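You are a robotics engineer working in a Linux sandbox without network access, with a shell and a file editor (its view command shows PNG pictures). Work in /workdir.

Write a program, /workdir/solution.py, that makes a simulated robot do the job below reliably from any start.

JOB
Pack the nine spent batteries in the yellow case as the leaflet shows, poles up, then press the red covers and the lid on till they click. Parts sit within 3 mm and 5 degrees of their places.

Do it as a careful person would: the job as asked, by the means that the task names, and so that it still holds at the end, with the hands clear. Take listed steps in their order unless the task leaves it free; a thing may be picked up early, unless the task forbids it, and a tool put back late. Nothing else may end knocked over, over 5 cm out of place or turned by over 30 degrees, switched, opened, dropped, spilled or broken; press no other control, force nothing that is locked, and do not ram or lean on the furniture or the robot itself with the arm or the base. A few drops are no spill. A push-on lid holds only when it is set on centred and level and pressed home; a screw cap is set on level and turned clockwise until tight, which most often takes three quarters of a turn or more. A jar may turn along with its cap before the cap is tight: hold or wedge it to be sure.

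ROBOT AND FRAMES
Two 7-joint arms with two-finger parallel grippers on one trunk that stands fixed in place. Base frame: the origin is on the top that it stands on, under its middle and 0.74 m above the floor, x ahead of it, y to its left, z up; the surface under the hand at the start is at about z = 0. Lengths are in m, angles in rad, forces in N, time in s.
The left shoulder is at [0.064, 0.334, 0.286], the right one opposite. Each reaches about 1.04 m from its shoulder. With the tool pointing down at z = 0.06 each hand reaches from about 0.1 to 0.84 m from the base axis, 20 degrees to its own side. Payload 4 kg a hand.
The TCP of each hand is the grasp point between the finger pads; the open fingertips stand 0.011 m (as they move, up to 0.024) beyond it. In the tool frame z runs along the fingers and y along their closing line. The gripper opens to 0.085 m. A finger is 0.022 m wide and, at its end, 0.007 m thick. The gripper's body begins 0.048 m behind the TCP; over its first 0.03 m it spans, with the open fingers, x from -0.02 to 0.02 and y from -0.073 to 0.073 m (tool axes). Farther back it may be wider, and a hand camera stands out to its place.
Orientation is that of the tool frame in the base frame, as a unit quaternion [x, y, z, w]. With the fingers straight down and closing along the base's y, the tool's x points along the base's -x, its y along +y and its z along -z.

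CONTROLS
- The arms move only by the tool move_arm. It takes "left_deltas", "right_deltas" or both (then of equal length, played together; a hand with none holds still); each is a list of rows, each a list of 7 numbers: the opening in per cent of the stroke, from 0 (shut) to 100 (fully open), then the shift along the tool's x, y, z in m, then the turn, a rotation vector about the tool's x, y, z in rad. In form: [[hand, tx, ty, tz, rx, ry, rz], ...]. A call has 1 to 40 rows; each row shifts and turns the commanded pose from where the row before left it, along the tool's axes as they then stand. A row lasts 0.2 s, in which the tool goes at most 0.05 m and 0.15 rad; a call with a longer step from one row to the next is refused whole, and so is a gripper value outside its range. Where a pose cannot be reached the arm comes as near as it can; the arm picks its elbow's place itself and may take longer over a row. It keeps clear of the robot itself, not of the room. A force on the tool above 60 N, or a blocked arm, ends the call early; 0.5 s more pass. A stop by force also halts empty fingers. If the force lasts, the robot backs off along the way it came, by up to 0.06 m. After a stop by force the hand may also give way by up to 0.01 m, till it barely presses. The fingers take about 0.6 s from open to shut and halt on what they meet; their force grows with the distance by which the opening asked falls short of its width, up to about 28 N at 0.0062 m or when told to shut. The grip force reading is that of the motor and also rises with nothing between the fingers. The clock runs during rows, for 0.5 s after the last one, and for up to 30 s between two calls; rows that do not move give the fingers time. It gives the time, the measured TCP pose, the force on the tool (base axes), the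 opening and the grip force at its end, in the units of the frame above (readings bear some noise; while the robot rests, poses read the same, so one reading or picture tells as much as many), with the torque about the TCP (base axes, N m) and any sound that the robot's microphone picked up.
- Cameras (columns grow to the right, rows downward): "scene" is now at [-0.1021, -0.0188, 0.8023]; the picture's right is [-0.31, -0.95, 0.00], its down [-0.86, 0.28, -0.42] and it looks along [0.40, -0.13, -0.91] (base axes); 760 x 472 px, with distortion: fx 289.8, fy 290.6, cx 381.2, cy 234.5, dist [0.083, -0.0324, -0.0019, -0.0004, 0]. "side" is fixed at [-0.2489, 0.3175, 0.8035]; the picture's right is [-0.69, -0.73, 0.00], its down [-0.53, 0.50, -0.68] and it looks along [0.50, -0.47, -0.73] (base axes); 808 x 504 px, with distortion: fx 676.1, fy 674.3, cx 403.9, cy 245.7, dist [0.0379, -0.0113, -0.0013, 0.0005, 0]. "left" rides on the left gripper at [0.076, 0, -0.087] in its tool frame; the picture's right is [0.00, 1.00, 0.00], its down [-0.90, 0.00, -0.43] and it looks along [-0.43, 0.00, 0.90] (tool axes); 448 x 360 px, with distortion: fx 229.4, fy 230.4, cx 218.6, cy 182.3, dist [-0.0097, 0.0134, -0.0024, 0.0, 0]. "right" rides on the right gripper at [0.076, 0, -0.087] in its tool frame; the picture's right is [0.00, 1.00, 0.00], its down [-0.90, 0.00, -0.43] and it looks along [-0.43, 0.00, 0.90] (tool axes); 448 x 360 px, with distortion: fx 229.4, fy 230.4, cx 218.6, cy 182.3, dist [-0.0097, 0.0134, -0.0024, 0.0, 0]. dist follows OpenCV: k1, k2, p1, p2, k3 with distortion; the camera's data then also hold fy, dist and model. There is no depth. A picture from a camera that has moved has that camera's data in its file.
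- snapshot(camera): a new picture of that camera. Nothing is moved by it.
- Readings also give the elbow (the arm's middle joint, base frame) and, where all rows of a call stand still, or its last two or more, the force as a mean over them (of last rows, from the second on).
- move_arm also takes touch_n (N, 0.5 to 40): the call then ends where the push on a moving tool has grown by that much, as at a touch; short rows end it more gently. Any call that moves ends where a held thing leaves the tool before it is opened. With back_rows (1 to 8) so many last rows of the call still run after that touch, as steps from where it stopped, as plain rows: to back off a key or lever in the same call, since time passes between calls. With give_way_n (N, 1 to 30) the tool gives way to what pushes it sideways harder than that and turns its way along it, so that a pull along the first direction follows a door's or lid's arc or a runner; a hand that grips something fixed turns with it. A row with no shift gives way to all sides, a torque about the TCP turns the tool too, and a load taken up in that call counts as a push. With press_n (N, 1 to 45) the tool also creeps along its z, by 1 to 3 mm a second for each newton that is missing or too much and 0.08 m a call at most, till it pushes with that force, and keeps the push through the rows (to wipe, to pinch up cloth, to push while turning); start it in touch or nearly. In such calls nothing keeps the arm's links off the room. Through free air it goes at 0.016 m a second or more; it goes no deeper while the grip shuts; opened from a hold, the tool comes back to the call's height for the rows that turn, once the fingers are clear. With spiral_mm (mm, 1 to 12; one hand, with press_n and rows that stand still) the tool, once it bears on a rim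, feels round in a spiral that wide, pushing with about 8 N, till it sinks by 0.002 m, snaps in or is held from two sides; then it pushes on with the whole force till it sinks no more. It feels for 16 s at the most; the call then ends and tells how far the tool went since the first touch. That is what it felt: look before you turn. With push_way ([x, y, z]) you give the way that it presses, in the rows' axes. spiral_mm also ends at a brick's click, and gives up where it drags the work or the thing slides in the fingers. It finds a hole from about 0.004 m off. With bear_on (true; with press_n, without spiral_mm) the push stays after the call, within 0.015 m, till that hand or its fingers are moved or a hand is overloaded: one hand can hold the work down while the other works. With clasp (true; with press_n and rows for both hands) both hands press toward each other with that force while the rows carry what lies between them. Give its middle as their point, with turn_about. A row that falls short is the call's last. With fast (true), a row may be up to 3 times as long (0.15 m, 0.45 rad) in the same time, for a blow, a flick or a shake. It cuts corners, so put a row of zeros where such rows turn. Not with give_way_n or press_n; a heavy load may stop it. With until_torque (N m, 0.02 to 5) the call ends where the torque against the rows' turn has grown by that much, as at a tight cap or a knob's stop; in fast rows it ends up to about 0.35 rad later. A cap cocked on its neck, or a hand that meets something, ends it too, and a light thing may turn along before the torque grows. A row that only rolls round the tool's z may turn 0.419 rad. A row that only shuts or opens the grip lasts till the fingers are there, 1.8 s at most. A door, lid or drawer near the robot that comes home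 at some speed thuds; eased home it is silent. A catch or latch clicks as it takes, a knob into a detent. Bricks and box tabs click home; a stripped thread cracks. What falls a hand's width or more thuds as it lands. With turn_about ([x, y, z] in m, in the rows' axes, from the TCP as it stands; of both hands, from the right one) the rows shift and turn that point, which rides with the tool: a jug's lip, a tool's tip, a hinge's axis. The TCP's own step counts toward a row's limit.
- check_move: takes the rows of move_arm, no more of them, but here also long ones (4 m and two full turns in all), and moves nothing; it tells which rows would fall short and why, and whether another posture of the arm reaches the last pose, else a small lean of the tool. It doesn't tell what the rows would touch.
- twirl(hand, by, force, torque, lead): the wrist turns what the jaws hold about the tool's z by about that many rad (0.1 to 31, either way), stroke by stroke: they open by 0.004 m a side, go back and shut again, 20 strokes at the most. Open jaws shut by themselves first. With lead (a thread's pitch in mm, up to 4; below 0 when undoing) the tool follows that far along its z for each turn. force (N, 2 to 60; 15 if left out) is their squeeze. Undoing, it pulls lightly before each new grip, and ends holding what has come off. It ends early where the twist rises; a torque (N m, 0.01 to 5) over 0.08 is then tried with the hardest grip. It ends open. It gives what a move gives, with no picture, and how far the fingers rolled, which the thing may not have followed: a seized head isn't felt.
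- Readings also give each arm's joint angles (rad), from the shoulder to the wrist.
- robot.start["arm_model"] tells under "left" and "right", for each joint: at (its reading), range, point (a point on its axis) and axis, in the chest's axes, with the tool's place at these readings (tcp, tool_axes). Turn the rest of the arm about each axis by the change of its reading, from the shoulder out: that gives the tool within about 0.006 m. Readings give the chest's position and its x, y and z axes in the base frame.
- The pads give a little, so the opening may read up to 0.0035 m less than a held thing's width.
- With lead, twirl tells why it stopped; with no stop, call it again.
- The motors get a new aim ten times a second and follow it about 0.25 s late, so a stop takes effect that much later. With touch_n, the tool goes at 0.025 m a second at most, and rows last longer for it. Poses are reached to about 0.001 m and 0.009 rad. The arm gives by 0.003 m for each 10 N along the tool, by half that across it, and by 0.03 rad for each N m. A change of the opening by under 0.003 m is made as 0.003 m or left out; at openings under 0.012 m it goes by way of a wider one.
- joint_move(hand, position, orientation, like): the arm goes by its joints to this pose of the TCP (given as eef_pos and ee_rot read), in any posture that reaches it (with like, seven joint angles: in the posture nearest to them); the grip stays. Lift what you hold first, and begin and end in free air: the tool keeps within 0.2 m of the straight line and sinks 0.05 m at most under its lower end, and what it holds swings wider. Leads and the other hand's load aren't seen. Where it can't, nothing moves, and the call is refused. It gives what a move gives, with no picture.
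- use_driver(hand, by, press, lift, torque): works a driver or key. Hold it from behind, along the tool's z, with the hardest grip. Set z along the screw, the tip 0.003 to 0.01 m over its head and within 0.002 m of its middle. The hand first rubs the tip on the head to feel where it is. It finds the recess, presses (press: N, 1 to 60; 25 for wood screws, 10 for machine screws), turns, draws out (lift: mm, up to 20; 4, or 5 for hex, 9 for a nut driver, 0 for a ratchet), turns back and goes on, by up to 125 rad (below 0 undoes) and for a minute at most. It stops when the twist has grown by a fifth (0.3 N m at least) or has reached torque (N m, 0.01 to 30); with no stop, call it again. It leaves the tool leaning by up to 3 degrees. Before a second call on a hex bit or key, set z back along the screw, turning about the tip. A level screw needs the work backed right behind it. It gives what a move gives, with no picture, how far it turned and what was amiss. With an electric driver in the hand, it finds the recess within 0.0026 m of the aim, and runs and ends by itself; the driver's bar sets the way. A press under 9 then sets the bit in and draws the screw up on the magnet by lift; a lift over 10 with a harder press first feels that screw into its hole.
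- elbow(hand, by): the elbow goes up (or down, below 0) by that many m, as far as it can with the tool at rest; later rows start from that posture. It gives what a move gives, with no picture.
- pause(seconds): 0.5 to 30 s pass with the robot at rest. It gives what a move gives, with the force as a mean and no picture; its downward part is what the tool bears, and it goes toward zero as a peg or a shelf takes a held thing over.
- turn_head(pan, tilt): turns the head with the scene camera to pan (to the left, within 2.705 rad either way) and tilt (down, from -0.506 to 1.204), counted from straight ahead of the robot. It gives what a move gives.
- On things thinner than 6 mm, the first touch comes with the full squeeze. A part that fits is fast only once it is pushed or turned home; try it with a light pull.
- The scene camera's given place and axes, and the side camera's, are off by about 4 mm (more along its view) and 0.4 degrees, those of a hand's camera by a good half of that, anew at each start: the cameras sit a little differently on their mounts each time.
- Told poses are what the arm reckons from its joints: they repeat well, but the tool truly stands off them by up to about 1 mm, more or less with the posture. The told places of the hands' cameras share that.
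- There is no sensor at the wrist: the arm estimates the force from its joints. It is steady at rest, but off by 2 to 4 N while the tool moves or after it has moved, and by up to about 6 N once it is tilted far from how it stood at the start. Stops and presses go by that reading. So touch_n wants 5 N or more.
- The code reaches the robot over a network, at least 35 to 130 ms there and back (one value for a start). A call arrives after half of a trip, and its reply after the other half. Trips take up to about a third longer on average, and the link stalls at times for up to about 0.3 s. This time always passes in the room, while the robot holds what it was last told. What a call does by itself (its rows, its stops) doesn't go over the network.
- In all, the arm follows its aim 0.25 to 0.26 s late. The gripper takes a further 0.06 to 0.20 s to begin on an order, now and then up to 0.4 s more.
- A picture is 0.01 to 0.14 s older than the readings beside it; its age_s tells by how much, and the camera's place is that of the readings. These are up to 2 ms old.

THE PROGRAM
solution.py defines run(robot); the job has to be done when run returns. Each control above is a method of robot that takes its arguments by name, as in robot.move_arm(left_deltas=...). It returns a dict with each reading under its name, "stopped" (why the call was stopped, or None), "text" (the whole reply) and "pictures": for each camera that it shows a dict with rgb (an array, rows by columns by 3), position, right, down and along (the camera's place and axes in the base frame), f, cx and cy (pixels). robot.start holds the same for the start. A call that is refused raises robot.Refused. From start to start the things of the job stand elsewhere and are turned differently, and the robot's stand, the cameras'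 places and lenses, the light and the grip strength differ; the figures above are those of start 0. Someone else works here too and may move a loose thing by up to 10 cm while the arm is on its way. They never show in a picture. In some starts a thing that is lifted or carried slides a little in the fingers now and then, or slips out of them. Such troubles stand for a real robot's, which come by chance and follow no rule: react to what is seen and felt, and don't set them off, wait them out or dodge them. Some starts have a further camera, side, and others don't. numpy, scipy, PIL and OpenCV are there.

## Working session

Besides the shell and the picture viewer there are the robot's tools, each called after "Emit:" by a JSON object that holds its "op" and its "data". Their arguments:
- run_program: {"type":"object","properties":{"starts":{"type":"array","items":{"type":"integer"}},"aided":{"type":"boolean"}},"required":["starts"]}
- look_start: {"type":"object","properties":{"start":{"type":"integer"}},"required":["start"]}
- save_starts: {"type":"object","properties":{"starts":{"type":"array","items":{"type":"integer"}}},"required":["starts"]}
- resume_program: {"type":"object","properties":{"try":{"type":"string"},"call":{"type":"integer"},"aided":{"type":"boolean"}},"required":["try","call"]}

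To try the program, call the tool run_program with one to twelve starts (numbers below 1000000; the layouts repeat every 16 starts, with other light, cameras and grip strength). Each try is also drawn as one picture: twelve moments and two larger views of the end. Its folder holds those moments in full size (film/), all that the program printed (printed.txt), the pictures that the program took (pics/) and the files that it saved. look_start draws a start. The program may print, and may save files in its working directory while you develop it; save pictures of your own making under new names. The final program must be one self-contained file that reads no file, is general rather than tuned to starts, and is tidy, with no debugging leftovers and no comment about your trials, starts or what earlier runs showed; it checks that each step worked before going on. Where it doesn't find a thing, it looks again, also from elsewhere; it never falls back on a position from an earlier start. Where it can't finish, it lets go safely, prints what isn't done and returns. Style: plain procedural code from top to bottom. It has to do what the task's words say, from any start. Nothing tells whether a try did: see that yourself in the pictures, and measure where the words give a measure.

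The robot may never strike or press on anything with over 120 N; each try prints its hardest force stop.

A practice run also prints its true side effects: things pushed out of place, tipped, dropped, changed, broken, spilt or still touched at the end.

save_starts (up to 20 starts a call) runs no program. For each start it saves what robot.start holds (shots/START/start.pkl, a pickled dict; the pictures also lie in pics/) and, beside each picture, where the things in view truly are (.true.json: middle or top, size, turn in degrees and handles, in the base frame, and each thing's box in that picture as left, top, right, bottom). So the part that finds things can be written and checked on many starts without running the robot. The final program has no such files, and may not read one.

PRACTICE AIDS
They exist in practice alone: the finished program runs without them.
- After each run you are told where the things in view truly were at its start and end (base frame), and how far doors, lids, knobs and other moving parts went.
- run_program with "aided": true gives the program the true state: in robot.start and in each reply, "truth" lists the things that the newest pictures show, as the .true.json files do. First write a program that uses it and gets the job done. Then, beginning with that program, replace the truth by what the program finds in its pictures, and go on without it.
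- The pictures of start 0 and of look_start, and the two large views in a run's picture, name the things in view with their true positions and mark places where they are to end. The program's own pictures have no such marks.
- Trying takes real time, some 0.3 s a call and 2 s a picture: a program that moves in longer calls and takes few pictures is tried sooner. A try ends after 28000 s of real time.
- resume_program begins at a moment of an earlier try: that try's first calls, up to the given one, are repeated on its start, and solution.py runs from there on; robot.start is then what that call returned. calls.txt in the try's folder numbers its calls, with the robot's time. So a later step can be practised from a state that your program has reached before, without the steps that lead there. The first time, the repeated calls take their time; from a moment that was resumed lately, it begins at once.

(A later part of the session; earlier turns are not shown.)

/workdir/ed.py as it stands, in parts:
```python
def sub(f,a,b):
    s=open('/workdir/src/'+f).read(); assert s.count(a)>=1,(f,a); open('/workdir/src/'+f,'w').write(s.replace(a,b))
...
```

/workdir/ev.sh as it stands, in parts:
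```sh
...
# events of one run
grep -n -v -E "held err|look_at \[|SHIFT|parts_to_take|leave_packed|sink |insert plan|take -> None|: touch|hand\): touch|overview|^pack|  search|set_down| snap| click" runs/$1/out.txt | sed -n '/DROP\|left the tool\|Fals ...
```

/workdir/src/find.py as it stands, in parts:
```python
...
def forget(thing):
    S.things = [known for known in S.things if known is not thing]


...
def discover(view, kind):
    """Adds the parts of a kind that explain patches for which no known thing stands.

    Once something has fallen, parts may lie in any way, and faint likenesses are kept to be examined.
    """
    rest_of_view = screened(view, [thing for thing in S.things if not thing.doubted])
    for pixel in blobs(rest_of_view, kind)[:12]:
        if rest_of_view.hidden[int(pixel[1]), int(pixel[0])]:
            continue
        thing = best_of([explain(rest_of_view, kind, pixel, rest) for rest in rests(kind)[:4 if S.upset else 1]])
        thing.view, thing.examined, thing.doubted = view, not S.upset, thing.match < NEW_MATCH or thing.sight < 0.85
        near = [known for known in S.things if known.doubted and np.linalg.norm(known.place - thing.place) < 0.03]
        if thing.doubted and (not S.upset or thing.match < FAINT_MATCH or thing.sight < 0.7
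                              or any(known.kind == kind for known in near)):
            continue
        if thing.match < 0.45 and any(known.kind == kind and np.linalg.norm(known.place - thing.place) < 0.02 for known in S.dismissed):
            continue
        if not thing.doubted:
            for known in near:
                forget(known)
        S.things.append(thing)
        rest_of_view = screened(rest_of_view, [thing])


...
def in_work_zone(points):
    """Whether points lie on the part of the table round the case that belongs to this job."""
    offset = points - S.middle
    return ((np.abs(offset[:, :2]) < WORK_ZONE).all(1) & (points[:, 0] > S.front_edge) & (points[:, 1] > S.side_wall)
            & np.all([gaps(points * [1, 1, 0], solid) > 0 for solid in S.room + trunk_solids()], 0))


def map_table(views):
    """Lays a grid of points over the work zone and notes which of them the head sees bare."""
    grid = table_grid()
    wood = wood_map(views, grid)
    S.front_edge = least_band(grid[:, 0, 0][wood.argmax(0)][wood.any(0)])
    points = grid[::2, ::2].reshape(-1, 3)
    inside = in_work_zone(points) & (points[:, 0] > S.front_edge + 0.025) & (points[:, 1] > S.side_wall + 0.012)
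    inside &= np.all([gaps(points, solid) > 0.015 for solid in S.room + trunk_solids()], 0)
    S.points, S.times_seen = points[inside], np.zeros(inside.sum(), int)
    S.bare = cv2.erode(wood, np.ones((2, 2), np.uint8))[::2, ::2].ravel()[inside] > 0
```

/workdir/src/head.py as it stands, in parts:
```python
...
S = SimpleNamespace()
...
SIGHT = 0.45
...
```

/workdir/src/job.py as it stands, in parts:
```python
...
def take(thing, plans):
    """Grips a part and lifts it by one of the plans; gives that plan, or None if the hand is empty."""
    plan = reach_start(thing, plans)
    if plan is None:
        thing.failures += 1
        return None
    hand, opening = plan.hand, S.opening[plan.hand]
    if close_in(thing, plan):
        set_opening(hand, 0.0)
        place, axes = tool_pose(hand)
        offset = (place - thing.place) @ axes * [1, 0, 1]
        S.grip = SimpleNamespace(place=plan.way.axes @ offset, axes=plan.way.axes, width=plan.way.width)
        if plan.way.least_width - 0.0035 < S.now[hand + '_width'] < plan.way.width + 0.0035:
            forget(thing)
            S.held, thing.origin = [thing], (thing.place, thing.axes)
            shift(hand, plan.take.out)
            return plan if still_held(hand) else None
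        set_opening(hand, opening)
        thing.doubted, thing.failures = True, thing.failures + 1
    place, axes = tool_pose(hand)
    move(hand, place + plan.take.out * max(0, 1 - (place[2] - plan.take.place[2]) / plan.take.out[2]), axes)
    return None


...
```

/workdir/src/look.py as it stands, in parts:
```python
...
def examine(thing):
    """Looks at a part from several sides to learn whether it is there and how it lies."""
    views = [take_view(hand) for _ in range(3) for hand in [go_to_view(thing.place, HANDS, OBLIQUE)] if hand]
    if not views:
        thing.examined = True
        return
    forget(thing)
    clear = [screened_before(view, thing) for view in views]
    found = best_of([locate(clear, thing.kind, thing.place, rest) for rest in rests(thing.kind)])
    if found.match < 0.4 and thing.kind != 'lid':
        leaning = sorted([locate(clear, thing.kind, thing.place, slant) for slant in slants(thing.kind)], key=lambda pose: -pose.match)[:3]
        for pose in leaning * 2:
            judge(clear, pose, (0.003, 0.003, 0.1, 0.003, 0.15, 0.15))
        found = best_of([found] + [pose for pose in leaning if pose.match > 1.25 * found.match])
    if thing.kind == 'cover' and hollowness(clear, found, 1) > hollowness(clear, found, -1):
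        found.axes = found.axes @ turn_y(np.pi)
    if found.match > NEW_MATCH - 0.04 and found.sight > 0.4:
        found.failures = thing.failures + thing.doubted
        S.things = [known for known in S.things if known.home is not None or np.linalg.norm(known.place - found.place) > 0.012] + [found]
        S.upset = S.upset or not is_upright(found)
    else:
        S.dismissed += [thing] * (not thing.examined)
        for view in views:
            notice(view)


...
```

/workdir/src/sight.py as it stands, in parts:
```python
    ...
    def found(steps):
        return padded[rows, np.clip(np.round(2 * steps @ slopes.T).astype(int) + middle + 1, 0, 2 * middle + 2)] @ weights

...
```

```bash
cd /workdir && cat > e13.py <<'EOF'
from ed import *
sub('job.py','S.held, thing.origin = [thing], (thing.place, thing.axes)','S.held, thing.origin, thing.doubted = [thing], (thing.place, thing.axes), False')
sub('find.py','''        near = [known for known in S.things if known.doubted and np.linalg.norm(known.place - thing.place) < 0.03]
''','''        near = [known for known in S.things if known.doubted and np.linalg.norm(known.place - thing.place) < 0.04]
        if thing.distance > SIGHT + 0.02 or not in_work_zone(thing.place[None])[0]:
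            continue
''')
sub('find.py','(points[:, 0] > S.front_edge) &','(points[:, 0] > S.front_edge + 0.025) &')
sub('find.py','in_work_zone(points) & (points[:, 0] > S.front_edge + 0.025) & ','in_work_zone(points) & ')
sub('look.py','''    if not views:
        thing.examined = True
        return
    forget(thing)
''','''    forget(thing)
    if not views:
        S.dismissed.append(thing)
        return
''')
sub('look.py','''        S.things = [known for known in S.things if known.home is not None or np.linalg.norm(known.place - found.place) > 0.012] + [found]
''','''        S.things = [known for known in S.things if known.home is not None or known is S.case
                    or np.linalg.norm(known.place - found.place) > (0.04 if known.doubted else 0.012)] + [found]
''')
EOF
python3 e13.py && python3 build.py dev
```

```text
1794 lines
```

Emit:
{"op": "run_program", "data": {"starts": [100,201,302,403,504,605,706,807,908,1009], "aided": true}}

```text
start 100: the program ran to its end; ended at 783 s after 442 calls; force stops 0; side effects: none; picture: runs/027_start100/film.png
truly, at the start (base frame, m): battery case middle [0.236, -0.08, 0.017], turned -91.0 degrees; large round battery middle [0.123, 0.209, 0.031], turned 18.0 degrees; large round battery middle [0.402, 0.144, 0.031], turned -51.0 degrees; large round battery middle [0.299, 0.111, 0.031], turned -79.0 degrees; medium round battery middle [0.106, 0.051, 0.025], turned 161.0 degrees; medium round battery middle [0.084, -0.021, 0.025], turned 27.0 degrees; block battery middle [0.282, -0.248, 0.024], turned -66.0 degrees; block battery middle [0.205, -0.312, 0.024], turned 13.0 degrees; block battery middle [0.276, -0.386, 0.024], turned 17.0 degrees; block battery middle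 [0.374, -0.257, 0.024], turned -62.0 degrees; pole cover middle [0.135, -0.196, 0.007], turned -153.0 degrees; pole cover middle [0.443, -0.345, 0.007], turned 123.0 degrees; pole cover middle [0.35, -0.314, 0.007], turned -105.0 degrees; pole cover middle [0.548, -0.369, 0.007], turned -3.0 degrees; battery case lid middle [0.4, -0.095, 0.043], turned -88.0 degrees; battery leaflet middle [0.577, -0.105, 0.133], turned -90.0 degrees
truly, at the end (base frame, m): battery case middle [0.236, -0.08, 0.017], turned -91.0 degrees; large round battery middle [0.262, -0.087, 0.039], turned -50.0 degrees; large round battery middle [0.263, -0.04, 0.039], turned -67.0 degrees; large round battery middle [0.265, 0.007, 0.039], turned -81.0 degrees; medium round battery middle [0.261, -0.13, 0.033], turned 175.0 degrees; medium round battery middle [0.261, -0.17, 0.033], turned 100.0 degrees; block battery middle [0.202, -0.051, 0.032], turned -91.0 degrees; block battery middle [0.201, -0.108, 0.032], turned 89.0 degrees; block battery middle [0.2, -0.164, 0.032], turned -91.0 degrees; block battery middle [0.203, 0.005, 0.032], turned -91.0 degrees; pole cover middle [0.201, -0.108, 0.053], turned -92.0 degrees; pole cover middle [0.202, -0.051, 0.053], turned -91.0 degrees; pole cover middle [0.203, 0.005, 0.053], turned -91.0 degrees; pole cover middle [0.2, -0.164, 0.053], turned 89.0 degrees; battery case lid middle [0.236, -0.08, 0.059], turned -91.0 degrees

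start 201: the program ran to its end; ended at 622 s after 366 calls; force stops 0; side effects: none; picture: runs/027_start201/film.png
truly, at the start (base frame, m): battery case middle [0.301, -0.104, 0.017], turned -89.0 degrees; large round battery middle [0.325, 0.106, 0.031], turned 118.0 degrees; large round battery middle [0.218, -0.278, 0.031], turned 62.0 degrees; large round battery middle [0.12, 0.011, 0.031], turned 80.0 degrees; medium round battery middle [0.188, -0.188, 0.025], turned -152.0 degrees; medium round battery middle [0.439, 0.115, 0.025], turned 150.0 degrees; block battery middle [0.358, -0.283, 0.024], turned 5.0 degrees; block battery middle [0.458, -0.405, 0.024], turned -165.0 degrees; block battery middle [0.256, -0.359, 0.024], turned -49.0 degrees; block battery middle [0.364, -0.362, 0.024], turned 45.0 degrees; pole cover middle [0.535, -0.377, 0.007], turned -33.0 degrees; pole cover middle [0.15, -0.341, 0.007], turned -58.0 degrees; pole cover middle [0.204, -0.396, 0.007], turned 91.0 degrees; pole cover middle [0.471, -0.293, 0.007], turned 22.0 degrees; battery case lid middle [0.443, -0.105, 0.043], turned -90.0 degrees; battery leaflet middle [0.627, -0.105, 0.133], turned -90.0 degrees
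truly, at the end (base frame, m): battery case middle [0.3, -0.104, 0.017], turned -89.0 degrees; large round battery middle [0.327, -0.11, 0.039], turned 80.0 degrees; large round battery middle [0.326, -0.016, 0.039], turned 78.0 degrees; large round battery middle [0.326, -0.063, 0.039], turned 141.0 degrees; medium round battery middle [0.328, -0.194, 0.033], turned -153.0 degrees; medium round battery middle [0.328, -0.153, 0.033], turned 135.0 degrees; block battery middle [0.266, -0.076, 0.032], turned 91.0 degrees; block battery middle [0.267, -0.132, 0.032], turned 90.0 degrees; block battery middle [0.268, -0.188, 0.032], turned -89.0 degrees; block battery middle [0.266, -0.02, 0.032], turned 91.0 degrees; pole cover middle [0.266, -0.076, 0.053], turned 91.0 degrees; pole cover middle [0.267, -0.132, 0.053], turned -90.0 degrees; pole cover middle [0.268, -0.188, 0.053], turned 91.0 degrees; pole cover middle [0.266, -0.02, 0.053], turned 91.0 degrees; battery case lid middle [0.3, -0.104, 0.059], turned -89.0 degrees

start 302: the program ran to its end; ended at 620 s after 388 calls; force stops 0; side effects: none; picture: runs/027_start302/film.png
truly, at the start (base frame, m): battery case middle [0.211, -0.131, 0.017], turned -95.0 degrees; large round battery middle [0.45, 0.12, 0.031], turned -32.0 degrees; large round battery middle [0.237, 0.054, 0.031], turned -60.0 degrees; large round battery middle [0.349, 0.156, 0.031], turned 80.0 degrees; medium round battery middle [0.192, 0.126, 0.025], turned -30.0 degrees; medium round battery middle [0.275, 0.109, 0.025], turned 153.0 degrees; block battery middle [0.378, -0.338, 0.024], turned -124.0 degrees; block battery middle [0.317, -0.258, 0.024], turned 53.0 degrees; block battery middle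 [0.415, -0.281, 0.024], turned -81.0 degrees; block battery middle [0.174, -0.401, 0.024], turned 23.0 degrees; pole cover middle [0.324, -0.313, 0.007], turned 149.0 degrees; pole cover middle [0.213, -0.31, 0.007], turned 150.0 degrees; pole cover middle [0.365, -0.391, 0.007], turned -141.0 degrees; pole cover middle [0.099, -0.181, 0.007], turned 178.0 degrees; battery case lid middle [0.367, -0.078, 0.043], turned -94.0 degrees; battery leaflet middle [0.572, -0.137, 0.133], turned -89.0 degrees
truly, at the end (base frame, m): battery case middle [0.211, -0.131, 0.017], turned -95.0 degrees; large round battery middle [0.237, -0.139, 0.039], turned -96.0 degrees; large round battery middle [0.245, -0.045, 0.039], turned -65.0 degrees; large round battery middle [0.241, -0.092, 0.039], turned 120.0 degrees; medium round battery middle [0.23, -0.223, 0.033], turned 41.0 degrees; medium round battery middle [0.234, -0.183, 0.033], turned 104.0 degrees; block battery middle [0.175, -0.157, 0.032], turned -94.0 degrees; block battery middle [0.179, -0.101, 0.032], turned 85.0 degrees; block battery middle [0.184, -0.044, 0.032], turned -94.0 degrees; block battery middle [0.171, -0.213, 0.032], turned 86.0 degrees; pole cover middle [0.175, -0.157, 0.053], turned 86.0 degrees; pole cover middle [0.171, -0.213, 0.053], turned 86.0 degrees; pole cover middle [0.184, -0.044, 0.053], turned -94.0 degrees; pole cover middle [0.179, -0.101, 0.053], turned -95.0 degrees; battery case lid middle [0.211, -0.131, 0.059], turned -94.0 degrees

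start 403: the program ran to its end; ended at 617 s after 379 calls; force stops 0; side effects: none; picture: runs/027_start403/film.png
truly, at the start (base frame, m): battery case middle [0.238, -0.105, 0.017], turned -90.0 degrees; large round battery middle [0.112, 0.17, 0.031], turned -12.0 degrees; large round battery middle [0.206, 0.129, 0.031], turned 153.0 degrees; large round battery middle [0.27, 0.096, 0.031], turned 125.0 degrees; medium round battery middle [0.103, -0.097, 0.025], turned 116.0 degrees; medium round battery middle [0.395, 0.121, 0.025], turned 121.0 degrees; block battery middle [0.404, -0.33, 0.024], turned -106.0 degrees; block battery middle [0.331, -0.335, 0.024], turned 74.0 degrees; block battery middle [0.227, -0.401, 0.024], turned 77.0 degrees; block battery middle [0.24, -0.348, 0.024], turned -92.0 degrees; pole cover middle [0.134, -0.17, 0.007], turned 169.0 degrees; pole cover middle [0.156, -0.383, 0.007], turned -75.0 degrees; pole cover middle [0.447, -0.383, 0.007], turned -65.0 degrees; pole cover middle [0.351, -0.394, 0.007], turned 78.0 degrees; battery case lid middle [0.38, -0.072, 0.043], turned -87.0 degrees; battery leaflet middle [0.569, -0.094, 0.133], turned -90.0 degrees
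truly, at the end (base frame, m): battery case middle [0.238, -0.105, 0.017], turned -90.0 degrees; large round battery middle [0.265, -0.064, 0.039], turned -117.0 degrees; large round battery middle [0.265, -0.017, 0.039], turned 123.0 degrees; large round battery middle [0.265, -0.111, 0.039], turned 79.0 degrees; medium round battery middle [0.264, -0.195, 0.033], turned 116.0 degrees; medium round battery middle [0.265, -0.155, 0.033], turned 61.0 degrees; block battery middle [0.204, -0.021, 0.032], turned -90.0 degrees; block battery middle [0.204, -0.077, 0.032], turned 90.0 degrees; block battery middle [0.204, -0.19, 0.032], turned 91.0 degrees; block battery middle [0.204, -0.133, 0.032], turned -90.0 degrees; pole cover middle [0.204, -0.077, 0.053], turned -90.0 degrees; pole cover middle [0.204, -0.19, 0.053], turned -89.0 degrees; pole cover middle [0.204, -0.021, 0.053], turned -90.0 degrees; pole cover middle [0.204, -0.133, 0.053], turned 90.0 degrees; battery case lid middle [0.238, -0.105, 0.059], turned -90.0 degrees

start 504: the program ran to its end; ended at 663 s after 387 calls; force stops 0; side effects: none; picture: runs/027_start504/film.png
truly, at the start (base frame, m): battery case middle [0.251, -0.073, 0.017], turned -89.0 degrees; large round battery middle [0.365, 0.117, 0.031], turned 81.0 degrees; large round battery middle [0.123, 0.029, 0.031], turned -116.0 degrees; large round battery middle [0.305, 0.175, 0.031], turned 75.0 degrees; medium round battery middle [0.299, 0.086, 0.025], turned -14.0 degrees; medium round battery middle [0.485, 0.156, 0.025], turned 30.0 degrees; block battery middle [0.078, -0.087, 0.024], turned -73.0 degrees; block battery middle [0.215, -0.347, 0.024], turned 95.0 degrees; block battery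 middle [0.379, -0.304, 0.024], turned -67.0 degrees; block battery middle [0.12, -0.201, 0.024], turned -19.0 degrees; pole cover middle [0.293, -0.396, 0.007], turned -30.0 degrees; pole cover middle [0.235, -0.24, 0.007], turned 129.0 degrees; pole cover middle [0.433, -0.289, 0.007], turned 78.0 degrees; pole cover middle [0.069, -0.179, 0.007], turned -165.0 degrees; battery case lid middle [0.393, -0.105, 0.043], turned -90.0 degrees; battery leaflet middle [0.577, -0.105, 0.133], turned -90.0 degrees
truly, at the end (base frame, m): battery case middle [0.248, -0.072, 0.017], turned -89.0 degrees; large round battery middle [0.274, 0.016, 0.039], turned 67.0 degrees; large round battery middle [0.274, -0.031, 0.039], turned -40.0 degrees; large round battery middle [0.275, -0.078, 0.039], turned 61.0 degrees; medium round battery middle [0.276, -0.121, 0.033], turned -12.0 degrees; medium round battery middle [0.277, -0.161, 0.033], turned 16.0 degrees; block battery middle [0.214, -0.045, 0.032], turned -89.0 degrees; block battery middle [0.215, -0.156, 0.032], turned 91.0 degrees; block battery middle [0.213, 0.012, 0.032], turned -89.0 degrees; block battery middle [0.215, -0.1, 0.032], turned -89.0 degrees; pole cover middle [0.215, -0.156, 0.053], turned -89.0 degrees; pole cover middle [0.214, -0.045, 0.053], turned 91.0 degrees; pole cover middle [0.213, 0.012, 0.053], turned 91.0 degrees; pole cover middle [0.215, -0.1, 0.053], turned -89.0 degrees; battery case lid middle [0.248, -0.072, 0.059], turned -89.0 degrees

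start 605: the program ran to its end; ended at 781 s after 490 calls; force stops 0; side effects: none; picture: runs/027_start605/film.png
truly, at the start (base frame, m): battery case middle [0.273, -0.149, 0.017], turned -89.0 degrees; large round battery middle [0.39, 0.076, 0.031], turned -165.0 degrees; large round battery middle [0.319, 0.069, 0.031], turned -116.0 degrees; large round battery middle [0.466, 0.072, 0.031], turned 126.0 degrees; medium round battery middle [0.173, -0.159, 0.025], turned -140.0 degrees; medium round battery middle [0.201, 0.076, 0.025], turned -128.0 degrees; block battery middle [0.459, -0.384, 0.024], turned 60.0 degrees; block battery middle [0.47, -0.338, 0.024], turned -11.0 degrees; block battery middle [0.344, -0.41, 0.024], turned 92.0 degrees; block battery middle [0.176, -0.26, 0.024], turned -61.0 degrees; pole cover middle [0.134, -0.096, 0.007], turned 143.0 degrees; pole cover middle [0.169, -0.452, 0.007], turned -83.0 degrees; pole cover middle [0.338, -0.361, 0.007], turned -118.0 degrees; pole cover middle [0.134, -0.368, 0.007], turned 123.0 degrees; battery case lid middle [0.433, -0.112, 0.043], turned -83.0 degrees; battery leaflet middle [0.622, -0.136, 0.133], turned -89.0 degrees
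truly, at the end (base frame, m): battery case middle [0.273, -0.149, 0.017], turned -89.0 degrees; large round battery middle [0.299, -0.108, 0.039], turned 151.0 degrees; large round battery middle [0.297, -0.061, 0.039], turned -115.0 degrees; large round battery middle [0.299, -0.155, 0.039], turned 98.0 degrees; medium round battery middle [0.301, -0.238, 0.033], turned -108.0 degrees; medium round battery middle [0.3, -0.198, 0.033], turned -150.0 degrees; block battery middle [0.238, -0.122, 0.032], turned 91.0 degrees; block battery middle [0.237, -0.066, 0.032], turned 91.0 degrees; block battery middle [0.239, -0.177, 0.032], turned 91.0 degrees; block battery middle [0.24, -0.234, 0.032], turned -89.0 degrees; pole cover middle [0.238, -0.122, 0.053], turned 91.0 degrees; pole cover middle [0.24, -0.234, 0.053], turned -89.0 degrees; pole cover middle [0.237, -0.066, 0.053], turned -89.0 degrees; pole cover middle [0.239, -0.177, 0.053], turned -89.0 degrees; battery case lid middle [0.273, -0.149, 0.059], turned -89.0 degrees

start 706: the program ran to its end; ended at 677 s after 420 calls; force stops 0; side effects: none; picture: runs/027_start706/film.png
truly, at the start (base frame, m): battery case middle [0.3, -0.15, 0.017], turned -93.0 degrees; large round battery middle [0.213, 0.045, 0.031], turned -23.0 degrees; large round battery middle [0.367, 0.072, 0.031], turned 115.0 degrees; large round battery middle [0.215, 0.152, 0.031], turned -166.0 degrees; medium round battery middle [0.456, 0.126, 0.025], turned -40.0 degrees; medium round battery middle [0.297, 0.131, 0.025], turned 14.0 degrees; block battery middle [0.463, -0.403, 0.024], turned -82.0 degrees; block battery middle [0.097, -0.206, 0.024], turned -170.0 degrees; block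 battery middle [0.519, -0.481, 0.024], turned 147.0 degrees; block battery middle [0.252, -0.381, 0.024], turned -174.0 degrees; pole cover middle [0.334, -0.421, 0.007], turned -75.0 degrees; pole cover middle [0.188, -0.207, 0.007], turned -145.0 degrees; pole cover middle [0.436, -0.329, 0.007], turned 122.0 degrees; pole cover middle [0.145, -0.435, 0.007], turned 42.0 degrees; battery case lid middle [0.451, -0.16, 0.043], turned -91.0 degrees; battery leaflet middle [0.627, -0.155, 0.133], turned -90.0 degrees
truly, at the end (base frame, m): battery case middle [0.3, -0.15, 0.017], turned -93.0 degrees; large round battery middle [0.326, -0.157, 0.039], turned -86.0 degrees; large round battery middle [0.329, -0.111, 0.039], turned 81.0 degrees; large round battery middle [0.332, -0.063, 0.039], turned 146.0 degrees; medium round battery middle [0.322, -0.241, 0.033], turned -118.0 degrees; medium round battery middle [0.324, -0.201, 0.033], turned -50.0 degrees; block battery middle [0.271, -0.064, 0.032], turned -93.0 degrees; block battery middle [0.264, -0.175, 0.032], turned -93.0 degrees; block battery middle [0.261, -0.232, 0.032], turned 86.0 degrees; block battery middle [0.268, -0.12, 0.032], turned -93.0 degrees; pole cover middle [0.268, -0.12, 0.053], turned -93.0 degrees; pole cover middle [0.271, -0.064, 0.053], turned -93.0 degrees; pole cover middle [0.264, -0.175, 0.053], turned 87.0 degrees; pole cover middle [0.261, -0.232, 0.053], turned 86.0 degrees; battery case lid middle [0.3, -0.15, 0.059], turned -93.0 degrees

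start 807: the program ran to its end; ended at 751 s after 445 calls; force stops 0; side effects: none; picture: runs/027_start807/film.png
truly, at the start (base frame, m): battery case middle [0.234, -0.085, 0.017], turned -93.0 degrees; large round battery middle [0.387, 0.1, 0.031], turned -135.0 degrees; large round battery middle [0.098, 0.049, 0.031], turned 121.0 degrees; large round battery middle [0.109, -0.106, 0.031], turned 109.0 degrees; medium round battery middle [0.43, 0.202, 0.025], turned 108.0 degrees; medium round battery middle [0.251, 0.155, 0.025], turned -119.0 degrees; block battery middle [0.267, -0.326, 0.024], turned 4.0 degrees; block battery middle [0.382, -0.35, 0.024], turned -123.0 degrees; block battery middle [0.13, -0.236, 0.024], turned -166.0 degrees; block battery middle [0.485, -0.348, 0.024], turned -125.0 degrees; pole cover middle [0.382, -0.401, 0.007], turned -165.0 degrees; pole cover middle [0.151, -0.381, 0.007], turned -18.0 degrees; pole cover middle [0.197, -0.327, 0.007], turned 67.0 degrees; pole cover middle [0.248, -0.269, 0.007], turned 135.0 degrees; battery case lid middle [0.387, -0.151, 0.043], turned -89.0 degrees; battery leaflet middle [0.577, -0.105, 0.133], turned -90.0 degrees
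truly, at the end (base frame, m): battery case middle [0.231, -0.078, 0.017], turned -92.0 degrees; large round battery middle [0.259, -0.038, 0.039], turned -136.0 degrees; large round battery middle [0.258, -0.085, 0.039], turned 165.0 degrees; large round battery middle [0.26, 0.01, 0.039], turned 34.0 degrees; medium round battery middle [0.256, -0.129, 0.033], turned 107.0 degrees; medium round battery middle [0.256, -0.169, 0.033], turned -105.0 degrees; block battery middle [0.198, -0.048, 0.032], turned 88.0 degrees; block battery middle [0.2, 0.007, 0.032], turned -92.0 degrees; block battery middle [0.195, -0.161, 0.032], turned -92.0 degrees; block battery middle [0.197, -0.104, 0.032], turned -92.0 degrees; pole cover middle [0.197, -0.104, 0.053], turned 88.0 degrees; pole cover middle [0.195, -0.161, 0.053], turned -92.0 degrees; pole cover middle [0.198, -0.048, 0.053], turned 88.0 degrees; pole cover middle [0.2, 0.007, 0.053], turned 89.0 degrees; battery case lid middle [0.231, -0.078, 0.059], turned -91.0 degrees

start 908: the program ran to its end; ended at 724 s after 393 calls; force stops 0; side effects: none; picture: runs/027_start908/film.png
truly, at the start (base frame, m): battery case middle [0.25, -0.283, 0.017], turned -91.0 degrees; large round battery middle [0.44, -0.023, 0.031], turned -95.0 degrees; large round battery middle [0.355, -0.064, 0.031], turned 59.0 degrees; large round battery middle [0.125, -0.178, 0.031], turned 137.0 degrees; medium round battery middle [0.264, -0.087, 0.025], turned -24.0 degrees; medium round battery middle [0.383, -0.123, 0.025], turned -126.0 degrees; block battery middle [0.23, -0.563, 0.024], turned -57.0 degrees; block battery middle [0.218, -0.516, 0.024], turned -88.0 degrees; block battery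 middle [0.444, -0.49, 0.024], turned 12.0 degrees; block battery middle [0.36, -0.611, 0.024], turned -120.0 degrees; pole cover middle [0.079, -0.505, 0.007], turned 128.0 degrees; pole cover middle [0.141, -0.28, 0.007], turned 169.0 degrees; pole cover middle [0.262, -0.468, 0.007], turned 164.0 degrees; pole cover middle [0.384, -0.538, 0.007], turned -42.0 degrees; battery case lid middle [0.392, -0.295, 0.043], turned -88.0 degrees; drag weight middle [0.368, 0.04, 0.006], turned -90.0 degrees
truly, at the end (base frame, m): battery case middle [0.249, -0.283, 0.017], turned -91.0 degrees; large round battery middle [0.277, -0.243, 0.039], turned -142.0 degrees; large round battery middle [0.276, -0.29, 0.039], turned 27.0 degrees; large round battery middle [0.279, -0.196, 0.039], turned 165.0 degrees; medium round battery middle [0.274, -0.373, 0.033], turned -26.0 degrees; medium round battery middle [0.275, -0.333, 0.033], turned -172.0 degrees; block battery middle [0.215, -0.31, 0.032], turned -91.0 degrees; block battery middle [0.214, -0.365, 0.032], turned -92.0 degrees; block battery middle [0.217, -0.198, 0.032], turned 88.0 degrees; block battery middle [0.216, -0.254, 0.032], turned -92.0 degrees; pole cover middle [0.215, -0.31, 0.053], turned -91.0 degrees; pole cover middle [0.214, -0.365, 0.053], turned 88.0 degrees; pole cover middle [0.216, -0.254, 0.053], turned -92.0 degrees; pole cover middle [0.217, -0.198, 0.053], turned -92.0 degrees; battery case lid middle [0.249, -0.283, 0.059], turned -91.0 degrees

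start 1009: the program ran to its end; ended at 552 s after 361 calls; force stops 0; side effects: none; picture: runs/027_start1009/film.png
truly, at the start (base frame, m): battery case middle [0.302, -0.479, 0.017], turned -89.0 degrees; large round battery middle [0.311, -0.312, 0.031], turned -25.0 degrees; large round battery middle [0.338, -0.223, 0.031], turned 87.0 degrees; large round battery middle [0.23, -0.284, 0.031], turned -169.0 degrees; medium round battery middle [0.466, -0.288, 0.025], turned 166.0 degrees; medium round battery middle [0.114, -0.409, 0.025], turned -115.0 degrees; block battery middle [0.398, -0.728, 0.024], turned -118.0 degrees; block battery middle [0.101, -0.562, 0.024], turned -6.0 degrees; block battery middle [0.331, -0.695, 0.024], turned -3.0 degrees; block battery middle [0.449, -0.676, 0.024], turned -100.0 degrees; pole cover middle [0.431, -0.624, 0.007], turned 128.0 degrees; pole cover middle [0.148, -0.659, 0.007], turned 35.0 degrees; pole cover middle [0.513, -0.755, 0.007], turned 166.0 degrees; pole cover middle [0.252, -0.669, 0.007], turned -64.0 degrees; battery case lid middle [0.443, -0.455, 0.043], turned -90.0 degrees; twine stand leaflet middle [0.627, 0.065, 0.133], turned -90.0 degrees
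truly, at the end (base frame, m): battery case middle [0.302, -0.479, 0.017], turned -89.0 degrees; large round battery middle [0.327, -0.391, 0.039], turned -23.0 degrees; large round battery middle [0.328, -0.437, 0.039], turned 75.0 degrees; large round battery middle [0.328, -0.485, 0.039], turned 86.0 degrees; medium round battery middle [0.329, -0.529, 0.033], turned 106.0 degrees; medium round battery middle [0.329, -0.568, 0.033], turned -115.0 degrees; block battery middle [0.267, -0.452, 0.032], turned -89.0 degrees; block battery middle [0.269, -0.563, 0.032], turned -90.0 degrees; block battery middle [0.268, -0.507, 0.032], turned 90.0 degrees; block battery middle [0.267, -0.395, 0.032], turned 90.0 degrees; pole cover middle [0.268, -0.507, 0.053], turned 90.0 degrees; pole cover middle [0.267, -0.452, 0.053], turned 91.0 degrees; pole cover middle [0.269, -0.563, 0.053], turned 90.0 degrees; pole cover middle [0.267, -0.395, 0.053], turned 90.0 degrees; battery case lid middle [0.302, -0.479, 0.059], turned -89.0 degrees
```

```bash
cd /workdir && for d in runs/027_*; do echo "== ${d:9} $(tail -1 $d/out.txt) spirals $(grep -c SPIRAL $d/out.txt) looks $(grep -c ' look_at \[' $d/out.txt)"; grep -E "NOTOP|examine|NO TRAVEL|CASE F|False|relay|put_back|press_home|left the tool|Error|above|blocked|REFUSED|afresh|thud" $d/out.txt | sed "s/  */ /g; s/^ //; s/\.\([] ]\)/\1/g; s/large cell/D/g; s/medium cell/C/g; s/; the commanded.*//" | cut -c1-115 | head -9; done; grep -h SPIRAL runs/027_*/out.txt | awk -F'F \\[' '{print $2}' | cut -d']' -f1 | tr -d ' ' | tr '\n' ' '
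```

```text
== start100 END calls 442 time 782.5 cpu 40 spirals 3 looks 17
close_in -> False
press_home cover[ 201 -107 53]up1 # 343 cpu 24
relay cover[ 549 -371 6]up1 # 348 cpu 24
close_in -> False
relay cover[ 548 -371 6]up1 # 359 cpu 25
close_in -> False
relay cover[ 548 -371 6]up1 # 366 cpu 32
examine pic102 cover[280 119 6]up1 m0.43 -> cover[280 120 6]up1 m0.65 err[-0 0.3 0.5] tilt0 yaw2
== start1009 END calls 361 time 551.8 cpu 28 spirals 2 looks 6
relay C[ 112 -408 25]up1 # 125 cpu 12
close_in -> False
relay C[ 112 -408 25]up1 # 132 cpu 15
examine pic44 C[ 160 -491 25]up1 m0.49 -> C[ 162 -492 25]up1 m0.45 err[ 0.5 -0.4 0 ] tilt0
== start201 END calls 366 time 622.1 cpu 21 spirals 2 looks 4
close_in -> False
search_afresh D # 102 cpu 10
== start302 END calls 388 time 619.5 cpu 25 spirals 2 looks 7
relay block[ 173 -402 24]up1 # 227 cpu 17
examine pic67 block[ 270 -301 24]up1 m0.40 -> block[ 271 -298 24]up1 m0.40 err[-0.3 -1.2 0 ] tilt0 yaw-0
== start403 END calls 379 time 616.6 cpu 21 spirals 6 looks 9
== start504 END calls 387 time 663.4 cpu 24 spirals 5 looks 14
== start605 END calls 490 time 780.7 cpu 32 spirals 3 looks 26
search_afresh D # 130 cpu 12
close_in -> False
relay cover[ 132 -369 6]up1 # 362 cpu 25
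examine pic105 cover[340 89 6]up1 m0.67 -> cover[337 91 6]up1 m0.64 err[ 1.7 -1.6 0.5] tilt0 yaw1
relay cover[ 167 -453 6]up1 # 418 cpu 28
examine pic116 cover[ 330 -381 6]up1 m0.43 -> cover[ 336 -371 6]up1 m0.69 err[1.3 0.5 0.5] tilt0 yaw-1
== start706 END calls 420 time 677.4 cpu 34 spirals 1 looks 17
relay block[ 519 -483 24]up1 # 258 cpu 27
examine pic77 block[ 280 -341 23]up1 m0.43 -> block[ 281 -340 24]up1 m0.47 err[-0.1 -0.4 0 ] tilt0 yaw2
== start807 END calls 445 time 750.7 cpu 30 spirals 4 looks 17
close_in -> False
relay cover[ 150 -384 6]up1 # 365 cpu 26
examine pic100 cover[ 70 -151 6]up1 m0.23 -> cover[ 72 -153 6]up1 m0.49 err[0.5 0.6 0.5] tilt0 yaw-1
press_home cover[ 195 -161 53]up1 # 416 cpu 29
== start908 END calls 393 time 724.5 cpu 39 spirals 7 looks 4
press_home cover[ 218 -255 53]up1 # 282 cpu 22
relay cover[ 142 -280 6]up1 # 317 cpu 33
examine pic84 cover[ 110 -161 6]up1 m0.43 -> cover[ 109 -161 6]up1 m0.54 err[ 0.2 -0.2 0.5] tilt0 yaw0
-2.0,-0.5,5.7 5.4,-8.9,7.2 4.2,-2.3,6.2 2.5,-1.9,1.2 1.1,0.4,0.4 -3.8,2.5,11.0 -2.4,-0.6,10.8 -1.6,0.3,1.1 3.4,-0.6,9.4 -1.7,-1.2,3.8 -2.2,0.0,2.9 -2.1,-0.7,3.3 -0.7,0.0,0.6 0.2,0.0,3.0 -1.9,-1.3,2.0 -0.7,-0.2,9.4 -2.3,0.1,7.3 1.1,0.9,2.8 -2.0,-4.5,6.4 1.7,-0.7,1.1 1.9,-0.6,1.3 -2.7,-9.4,8.8 0.3,-0.1,4.3 2.0,-2.8,0.9 -8.7,-7.3,9.0 -1.4,-0.2,2.4 -2.4,-0.1,2.4 -1.9,-1.5,10.0 -1.7,0.7,1.4 -0.6,1.1,2.6 -0.5,-1.4,1.6 0.7,-0.4,1.0 0.0,-1.3,0.9 1.4,-1.7,2.6 1.6,-1.1,-0.7 
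```

```bash
cd /workdir && c(){ sed "s/  */ /g; s/stopped in row . (.* hand)//; s/\.\([] ]\)/\1/g; s/large cell/D/g; s/medium cell/C/g" | cut -c1-120; }; for r in 100 1009 605 807 201; do echo == $r; grep -B3 "close_in -> False" runs/027_start$r/out.txt | grep -v -E "take |relay|parts_to|-> False|^--" | c; done; echo; grep -B6 -A3 press_home runs/027_start{100,807,908}/out.txt -h | grep -E "#.*move_arm|held" | c
```

```text
== 100
 close_in D[123 209 30]up1 plan(right lean 12 cost 3.1) # 134 cpu 15
 pic42 NEW D[ 74 154 30]up1 m0.35 d0.18 err[ 1.1 -0.2 0.5] tilt0
 pic42 GONE D[123 209 30]up1 err[-47.5 -55.1 0.5] tilt0
 close_in cover[ 549 -371 6]up1 plan(right lean 0 cost 3.4) # 353 cpu 25
 # 358 move_arm r [ 548.4 -370.2 33.9] F [0.1, -1.1, -0.2] w 0.05 : touch 
 close_in cover[ 548 -371 6]up1 plan(right lean 0 cost 3.0) # 360 cpu 32
 # 365 move_arm r [ 548 -370.5 26.7] F [1.7, -0.4, -0.7] w 0.05 : touch 
== 1009
 close_in C[ 112 -408 25]up1 plan(right lean 32 cost 5.7) # 127 cpu 15
== 605
 close_in C[199 77 25]up1 plan(right lean 0 cost 2.1) # 187 cpu 17
 pic59 NEW C[282 76 25]up1 m0.53 d0.20 err[ 1.6 -1.4 0 ] tilt0
 pic59 GONE C[199 77 25]up1 err[84.3 -2.7 0 ] tilt0
== 807
 close_in block[ 484 -348 24]up1 plan(right lean 0 cost 1.9) # 231 cpu 20
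== 201
 close_in D[326 105 30]up1 plan(left lean 0 cost 1.3) # 97 cpu 10
 pic29 GONE D[325 106 30]up1 err[ 78.4 -46.5 0.5] tilt0

 pic91 held err[ 0.2 -0.4 0.4] tilt0 yaw-0 case err[-0.5 -0.2 0.5] tilt0 yaw1
 # 338 move_arm l [ 201.6 -105.9 77 ] F [-1.8, -1.2, 0.9] w 0.0219 : touch 
 # 339 move_arm l [ 201.8 -106.1 77.2] F [-1.2, 0.0, 1.3] w 0.0219 : touch 
 # 347 move_arm l [ 201.9 -107.9 83.4] F [-0.4, 1.9, 3.3] w 0.0 stopped in row 11 (left hand): touch snap
 pic104 held err[ 0.9 -0.6 0.2] tilt1 yaw0 case err[-0.1 0.5 0.5] tilt0 yaw-1
 # 411 move_arm l [ 195 -160.5 77.3] F [-1.2, -0.5, 4.2] w 0.0313 : touch 
 # 412 move_arm l [ 195.4 -161.4 76.6] F [-2.5, -0.8, 2.8] w 0.0308 : touch 
 # 420 move_arm l [ 195.8 -160.8 83.5] F [-2.0, 2.1, 3.6] w 0.0 stopped in row 10 (left hand): touch snap
 pic72 held err[-4.1 -0.7 1 ] tilt0 yaw-0 case err[-1.7 0.9 0.5] tilt0 yaw1
 # 277 move_arm r [ 221.7 -254.1 79 ] F [-0.7, -0.2, 0.9] w 0.0309 : touch 
 # 278 move_arm r [ 222.2 -253.8 78.6] F [-1.1, 0.8, 1.2] w 0.0309 : touch 
 # 289 move_arm l [ 218.5 -256 83.1] F [-2.1, 9.2, 27.4] w 0.0 snap
```

```bash
cd /workdir && ls && wc -l src/*.py && cat build.py && cat src/head.py
```

```text
__pycache__
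ba.py
build.py
col.py
crop.py
dbg.py
dev.py
drops.py
dv.py
e1.py
e10.py
e11.py
e12.py
e13.py
e2.py
e3.py
e4.py
e5.py
e6.py
e7.py
e8.py
e9.py
ed.py
ev.sh
exp1.py
lib.py
offl.py
ov.py
pics
pt.py
rep.sh
replay.py
runs
safe_v1.py
shots
show.py
slips.py
solution.py
spy.py
src
src_v1
start0
t1.py
t10.py
t11.py
t12.py
t13.py
t14.py
t15.py
t16.py
t17.py
t18.py
t19.py
t2.py
t20.py
t21.py
t22.py
t23.py
t24.py
t25.py
t26.py
t27.py
t3.py
t4.py
t5.py
t6.py
t7.py
t8.py
t9.py
tile.py
v
x1.py
  266 src/find.py
   61 src/head.py
  341 src/job.py
  187 src/kin.py
  237 src/look.py
   78 src/motion.py
  245 src/plan.py
  283 src/sight.py
 1698 total
import sys
src='\n\n'.join(open(f'/workdir/src/{f}.py').read().strip('\n')+'\n' for f in('head','kin','plan','motion','sight','find','look','job'))
if 'dev' in sys.argv: src+='\n\n'+open('/workdir/spy.py').read()
for extra in sys.argv[2:]: src+='\n\n'+open(extra).read()
open('/workdir/solution.py','w').write(src); compile(src,'s','exec'); print(len(src.splitlines()),'lines')
from itertools import islice, product
from types import SimpleNamespace

import cv2
import numpy as np
from scipy.sparse.csgraph import dijkstra
from scipy.spatial import cKDTree
from scipy.spatial.transform import Rotation

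HANDS = ('left', 'right')
STROKE = 0.085
SWIVELS = np.radians([0, -25, 25, -50, 50])
# Balls along an arm: between two joints, share of the way, the hinge they flank, how far off, radius.
ARM_BALLS = [(1, 3, 0.0, 1, 0.025, 0.052), (1, 3, 0.17, 1, 0.027, 0.047), (1, 3, 0.33, 1, 0.012, 0.048), (1, 3, 0.5, 1, 0, 0.05),
             (1, 3, 0.67, 3, 0.012, 0.048), (1, 3, 0.83, 3, 0.027, 0.047), (1, 3, 1.0, 3, 0.025, 0.052),
             (3, 5, 0.22, 3, 0.027, 0.044), (3, 5, 0.44, 3, 0.012, 0.04), (3, 5, 0.64, 3, 0, 0.04), (3, 5, 0.82, 5, 0.018, 0.038),
             (3, 5, 1.0, 5, 0.02, 0.04), (5, 6, 0.3, 5, 0.018, 0.038), (5, 6, 0.56, 5, 0, 0.04), (5, 6, 0.8, 5, 0, 0.04)]

# Half sizes of the parts along their own axes; z points to the poles.
HALF = {'large cell': np.array([0.0165, 0.0165, 0.0305]), 'medium cell': np.array([0.013, 0.013, 0.025]),
        'block': np.array([0.013, 0.0085, 0.024]), 'cover': np.array([0.0155, 0.011, 0.0065]),
        'lid': np.array([0.1205, 0.0605, 0.0425]), 'case': np.array([0.1205, 0.0605, 0.0165])}
CELLS = ('large cell', 'medium cell')
# The places in the case, along its own x and y.
PLACES = {'large cell': [(-0.088, 0.027), (-0.041, 0.027), (0.006, 0.027)], 'medium cell': [(0.05, 0.027), (0.09, 0.027)],
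          'block': [(x, -0.034) for x in (-0.084, -0.028, 0.028, 0.084)],
          'cover': [(x, -0.034) for x in (-0.084, -0.028, 0.028, 0.084)], 'lid': [(0.0, 0.0)]}
# Height of a part's underside when it is home, and when it first meets what it goes into.
SEAT = {'large cell': 0.008, 'medium cell': 0.008, 'block': 0.008, 'cover': 0.047, 'lid': 0.016}
MOUTH = {'large cell': 0.0323, 'medium cell': 0.0323, 'block': 0.0323, 'cover': 0.056, 'lid': 0.0323}
# How high above an upright part's underside the fingertips end.
TIP_HEIGHT = {'large cell': 0.031, 'medium cell': 0.029, 'block': 0.029, 'cover': 0.0025, 'lid': 0.068}
CARRY_HEIGHT = 0.095
S = SimpleNamespace()
HANDLE_WIDTH = 0.016
PICK_SPARE = {'large cell': 0.018, 'medium cell': 0.018, 'block': 0.016, 'cover': 0.014, 'lid': 0.02}
RELEASE_SPARE = 0.009
# Grasps in the order in which they are tried: leans in degrees, offsets along the part, whether by the corners.
PACKING = [([0],), ([-12, 12],), ([-24, 24],)]
RIGHTING = [([-51, -45, -39, 39, 45, 51], [-0.012, -0.007, -0.003, 0, 0.003, 0.007, 0.012])]
SHIFTING = [([-26, -13, 0, 13, 26],), (np.linspace(-52, 52, 17), [-0.007, 0, 0.007]), (np.linspace(-52, 52, 9), [-0.006, 0, 0.006], True)]
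PRESS = {'cover': 20, 'lid': 28}
# The colours by which a thing is first spotted, and about how high up it shows them.
SEED_COLOURS = {'large cell': ['blue'], 'medium cell': ['green'], 'block': ['spot', 'slate'], 'cover': ['red'], 'lid': ['yellow'], 'case': ['slate']}
MARK_HEIGHT = {'large cell': 0.028, 'medium cell': 0.023, 'block': 0.04, 'cover': 0.008, 'lid': 0.078, 'case': 0.032}
# Leans of the tool for looking straight down and for looking from the side.
STEEP, OBLIQUE = (-0.1, 0.2), (0.3, 0.5)
SIGHT = 0.45
NEW_MATCH, KNOWN_MATCH, FAINT_MATCH = 0.3, 0.22, 0.17
# The match that shows a part to be still where it was seen before.
SAME_MATCH = {'large cell': 0.14, 'medium cell': 0.14, 'block': 0.2, 'cover': 0.22, 'lid': 0.18}
WORK_ZONE = 0.45
LEAFLET_SLOPE = 0.94
PARKED = np.array([0, -0.15, 0, 0.8, 0, 1.4, 0.0])
UP = np.array([0.0, 0.0, 1.0])


class Unfinished(Exception):
    """The job cannot be carried on."""
```

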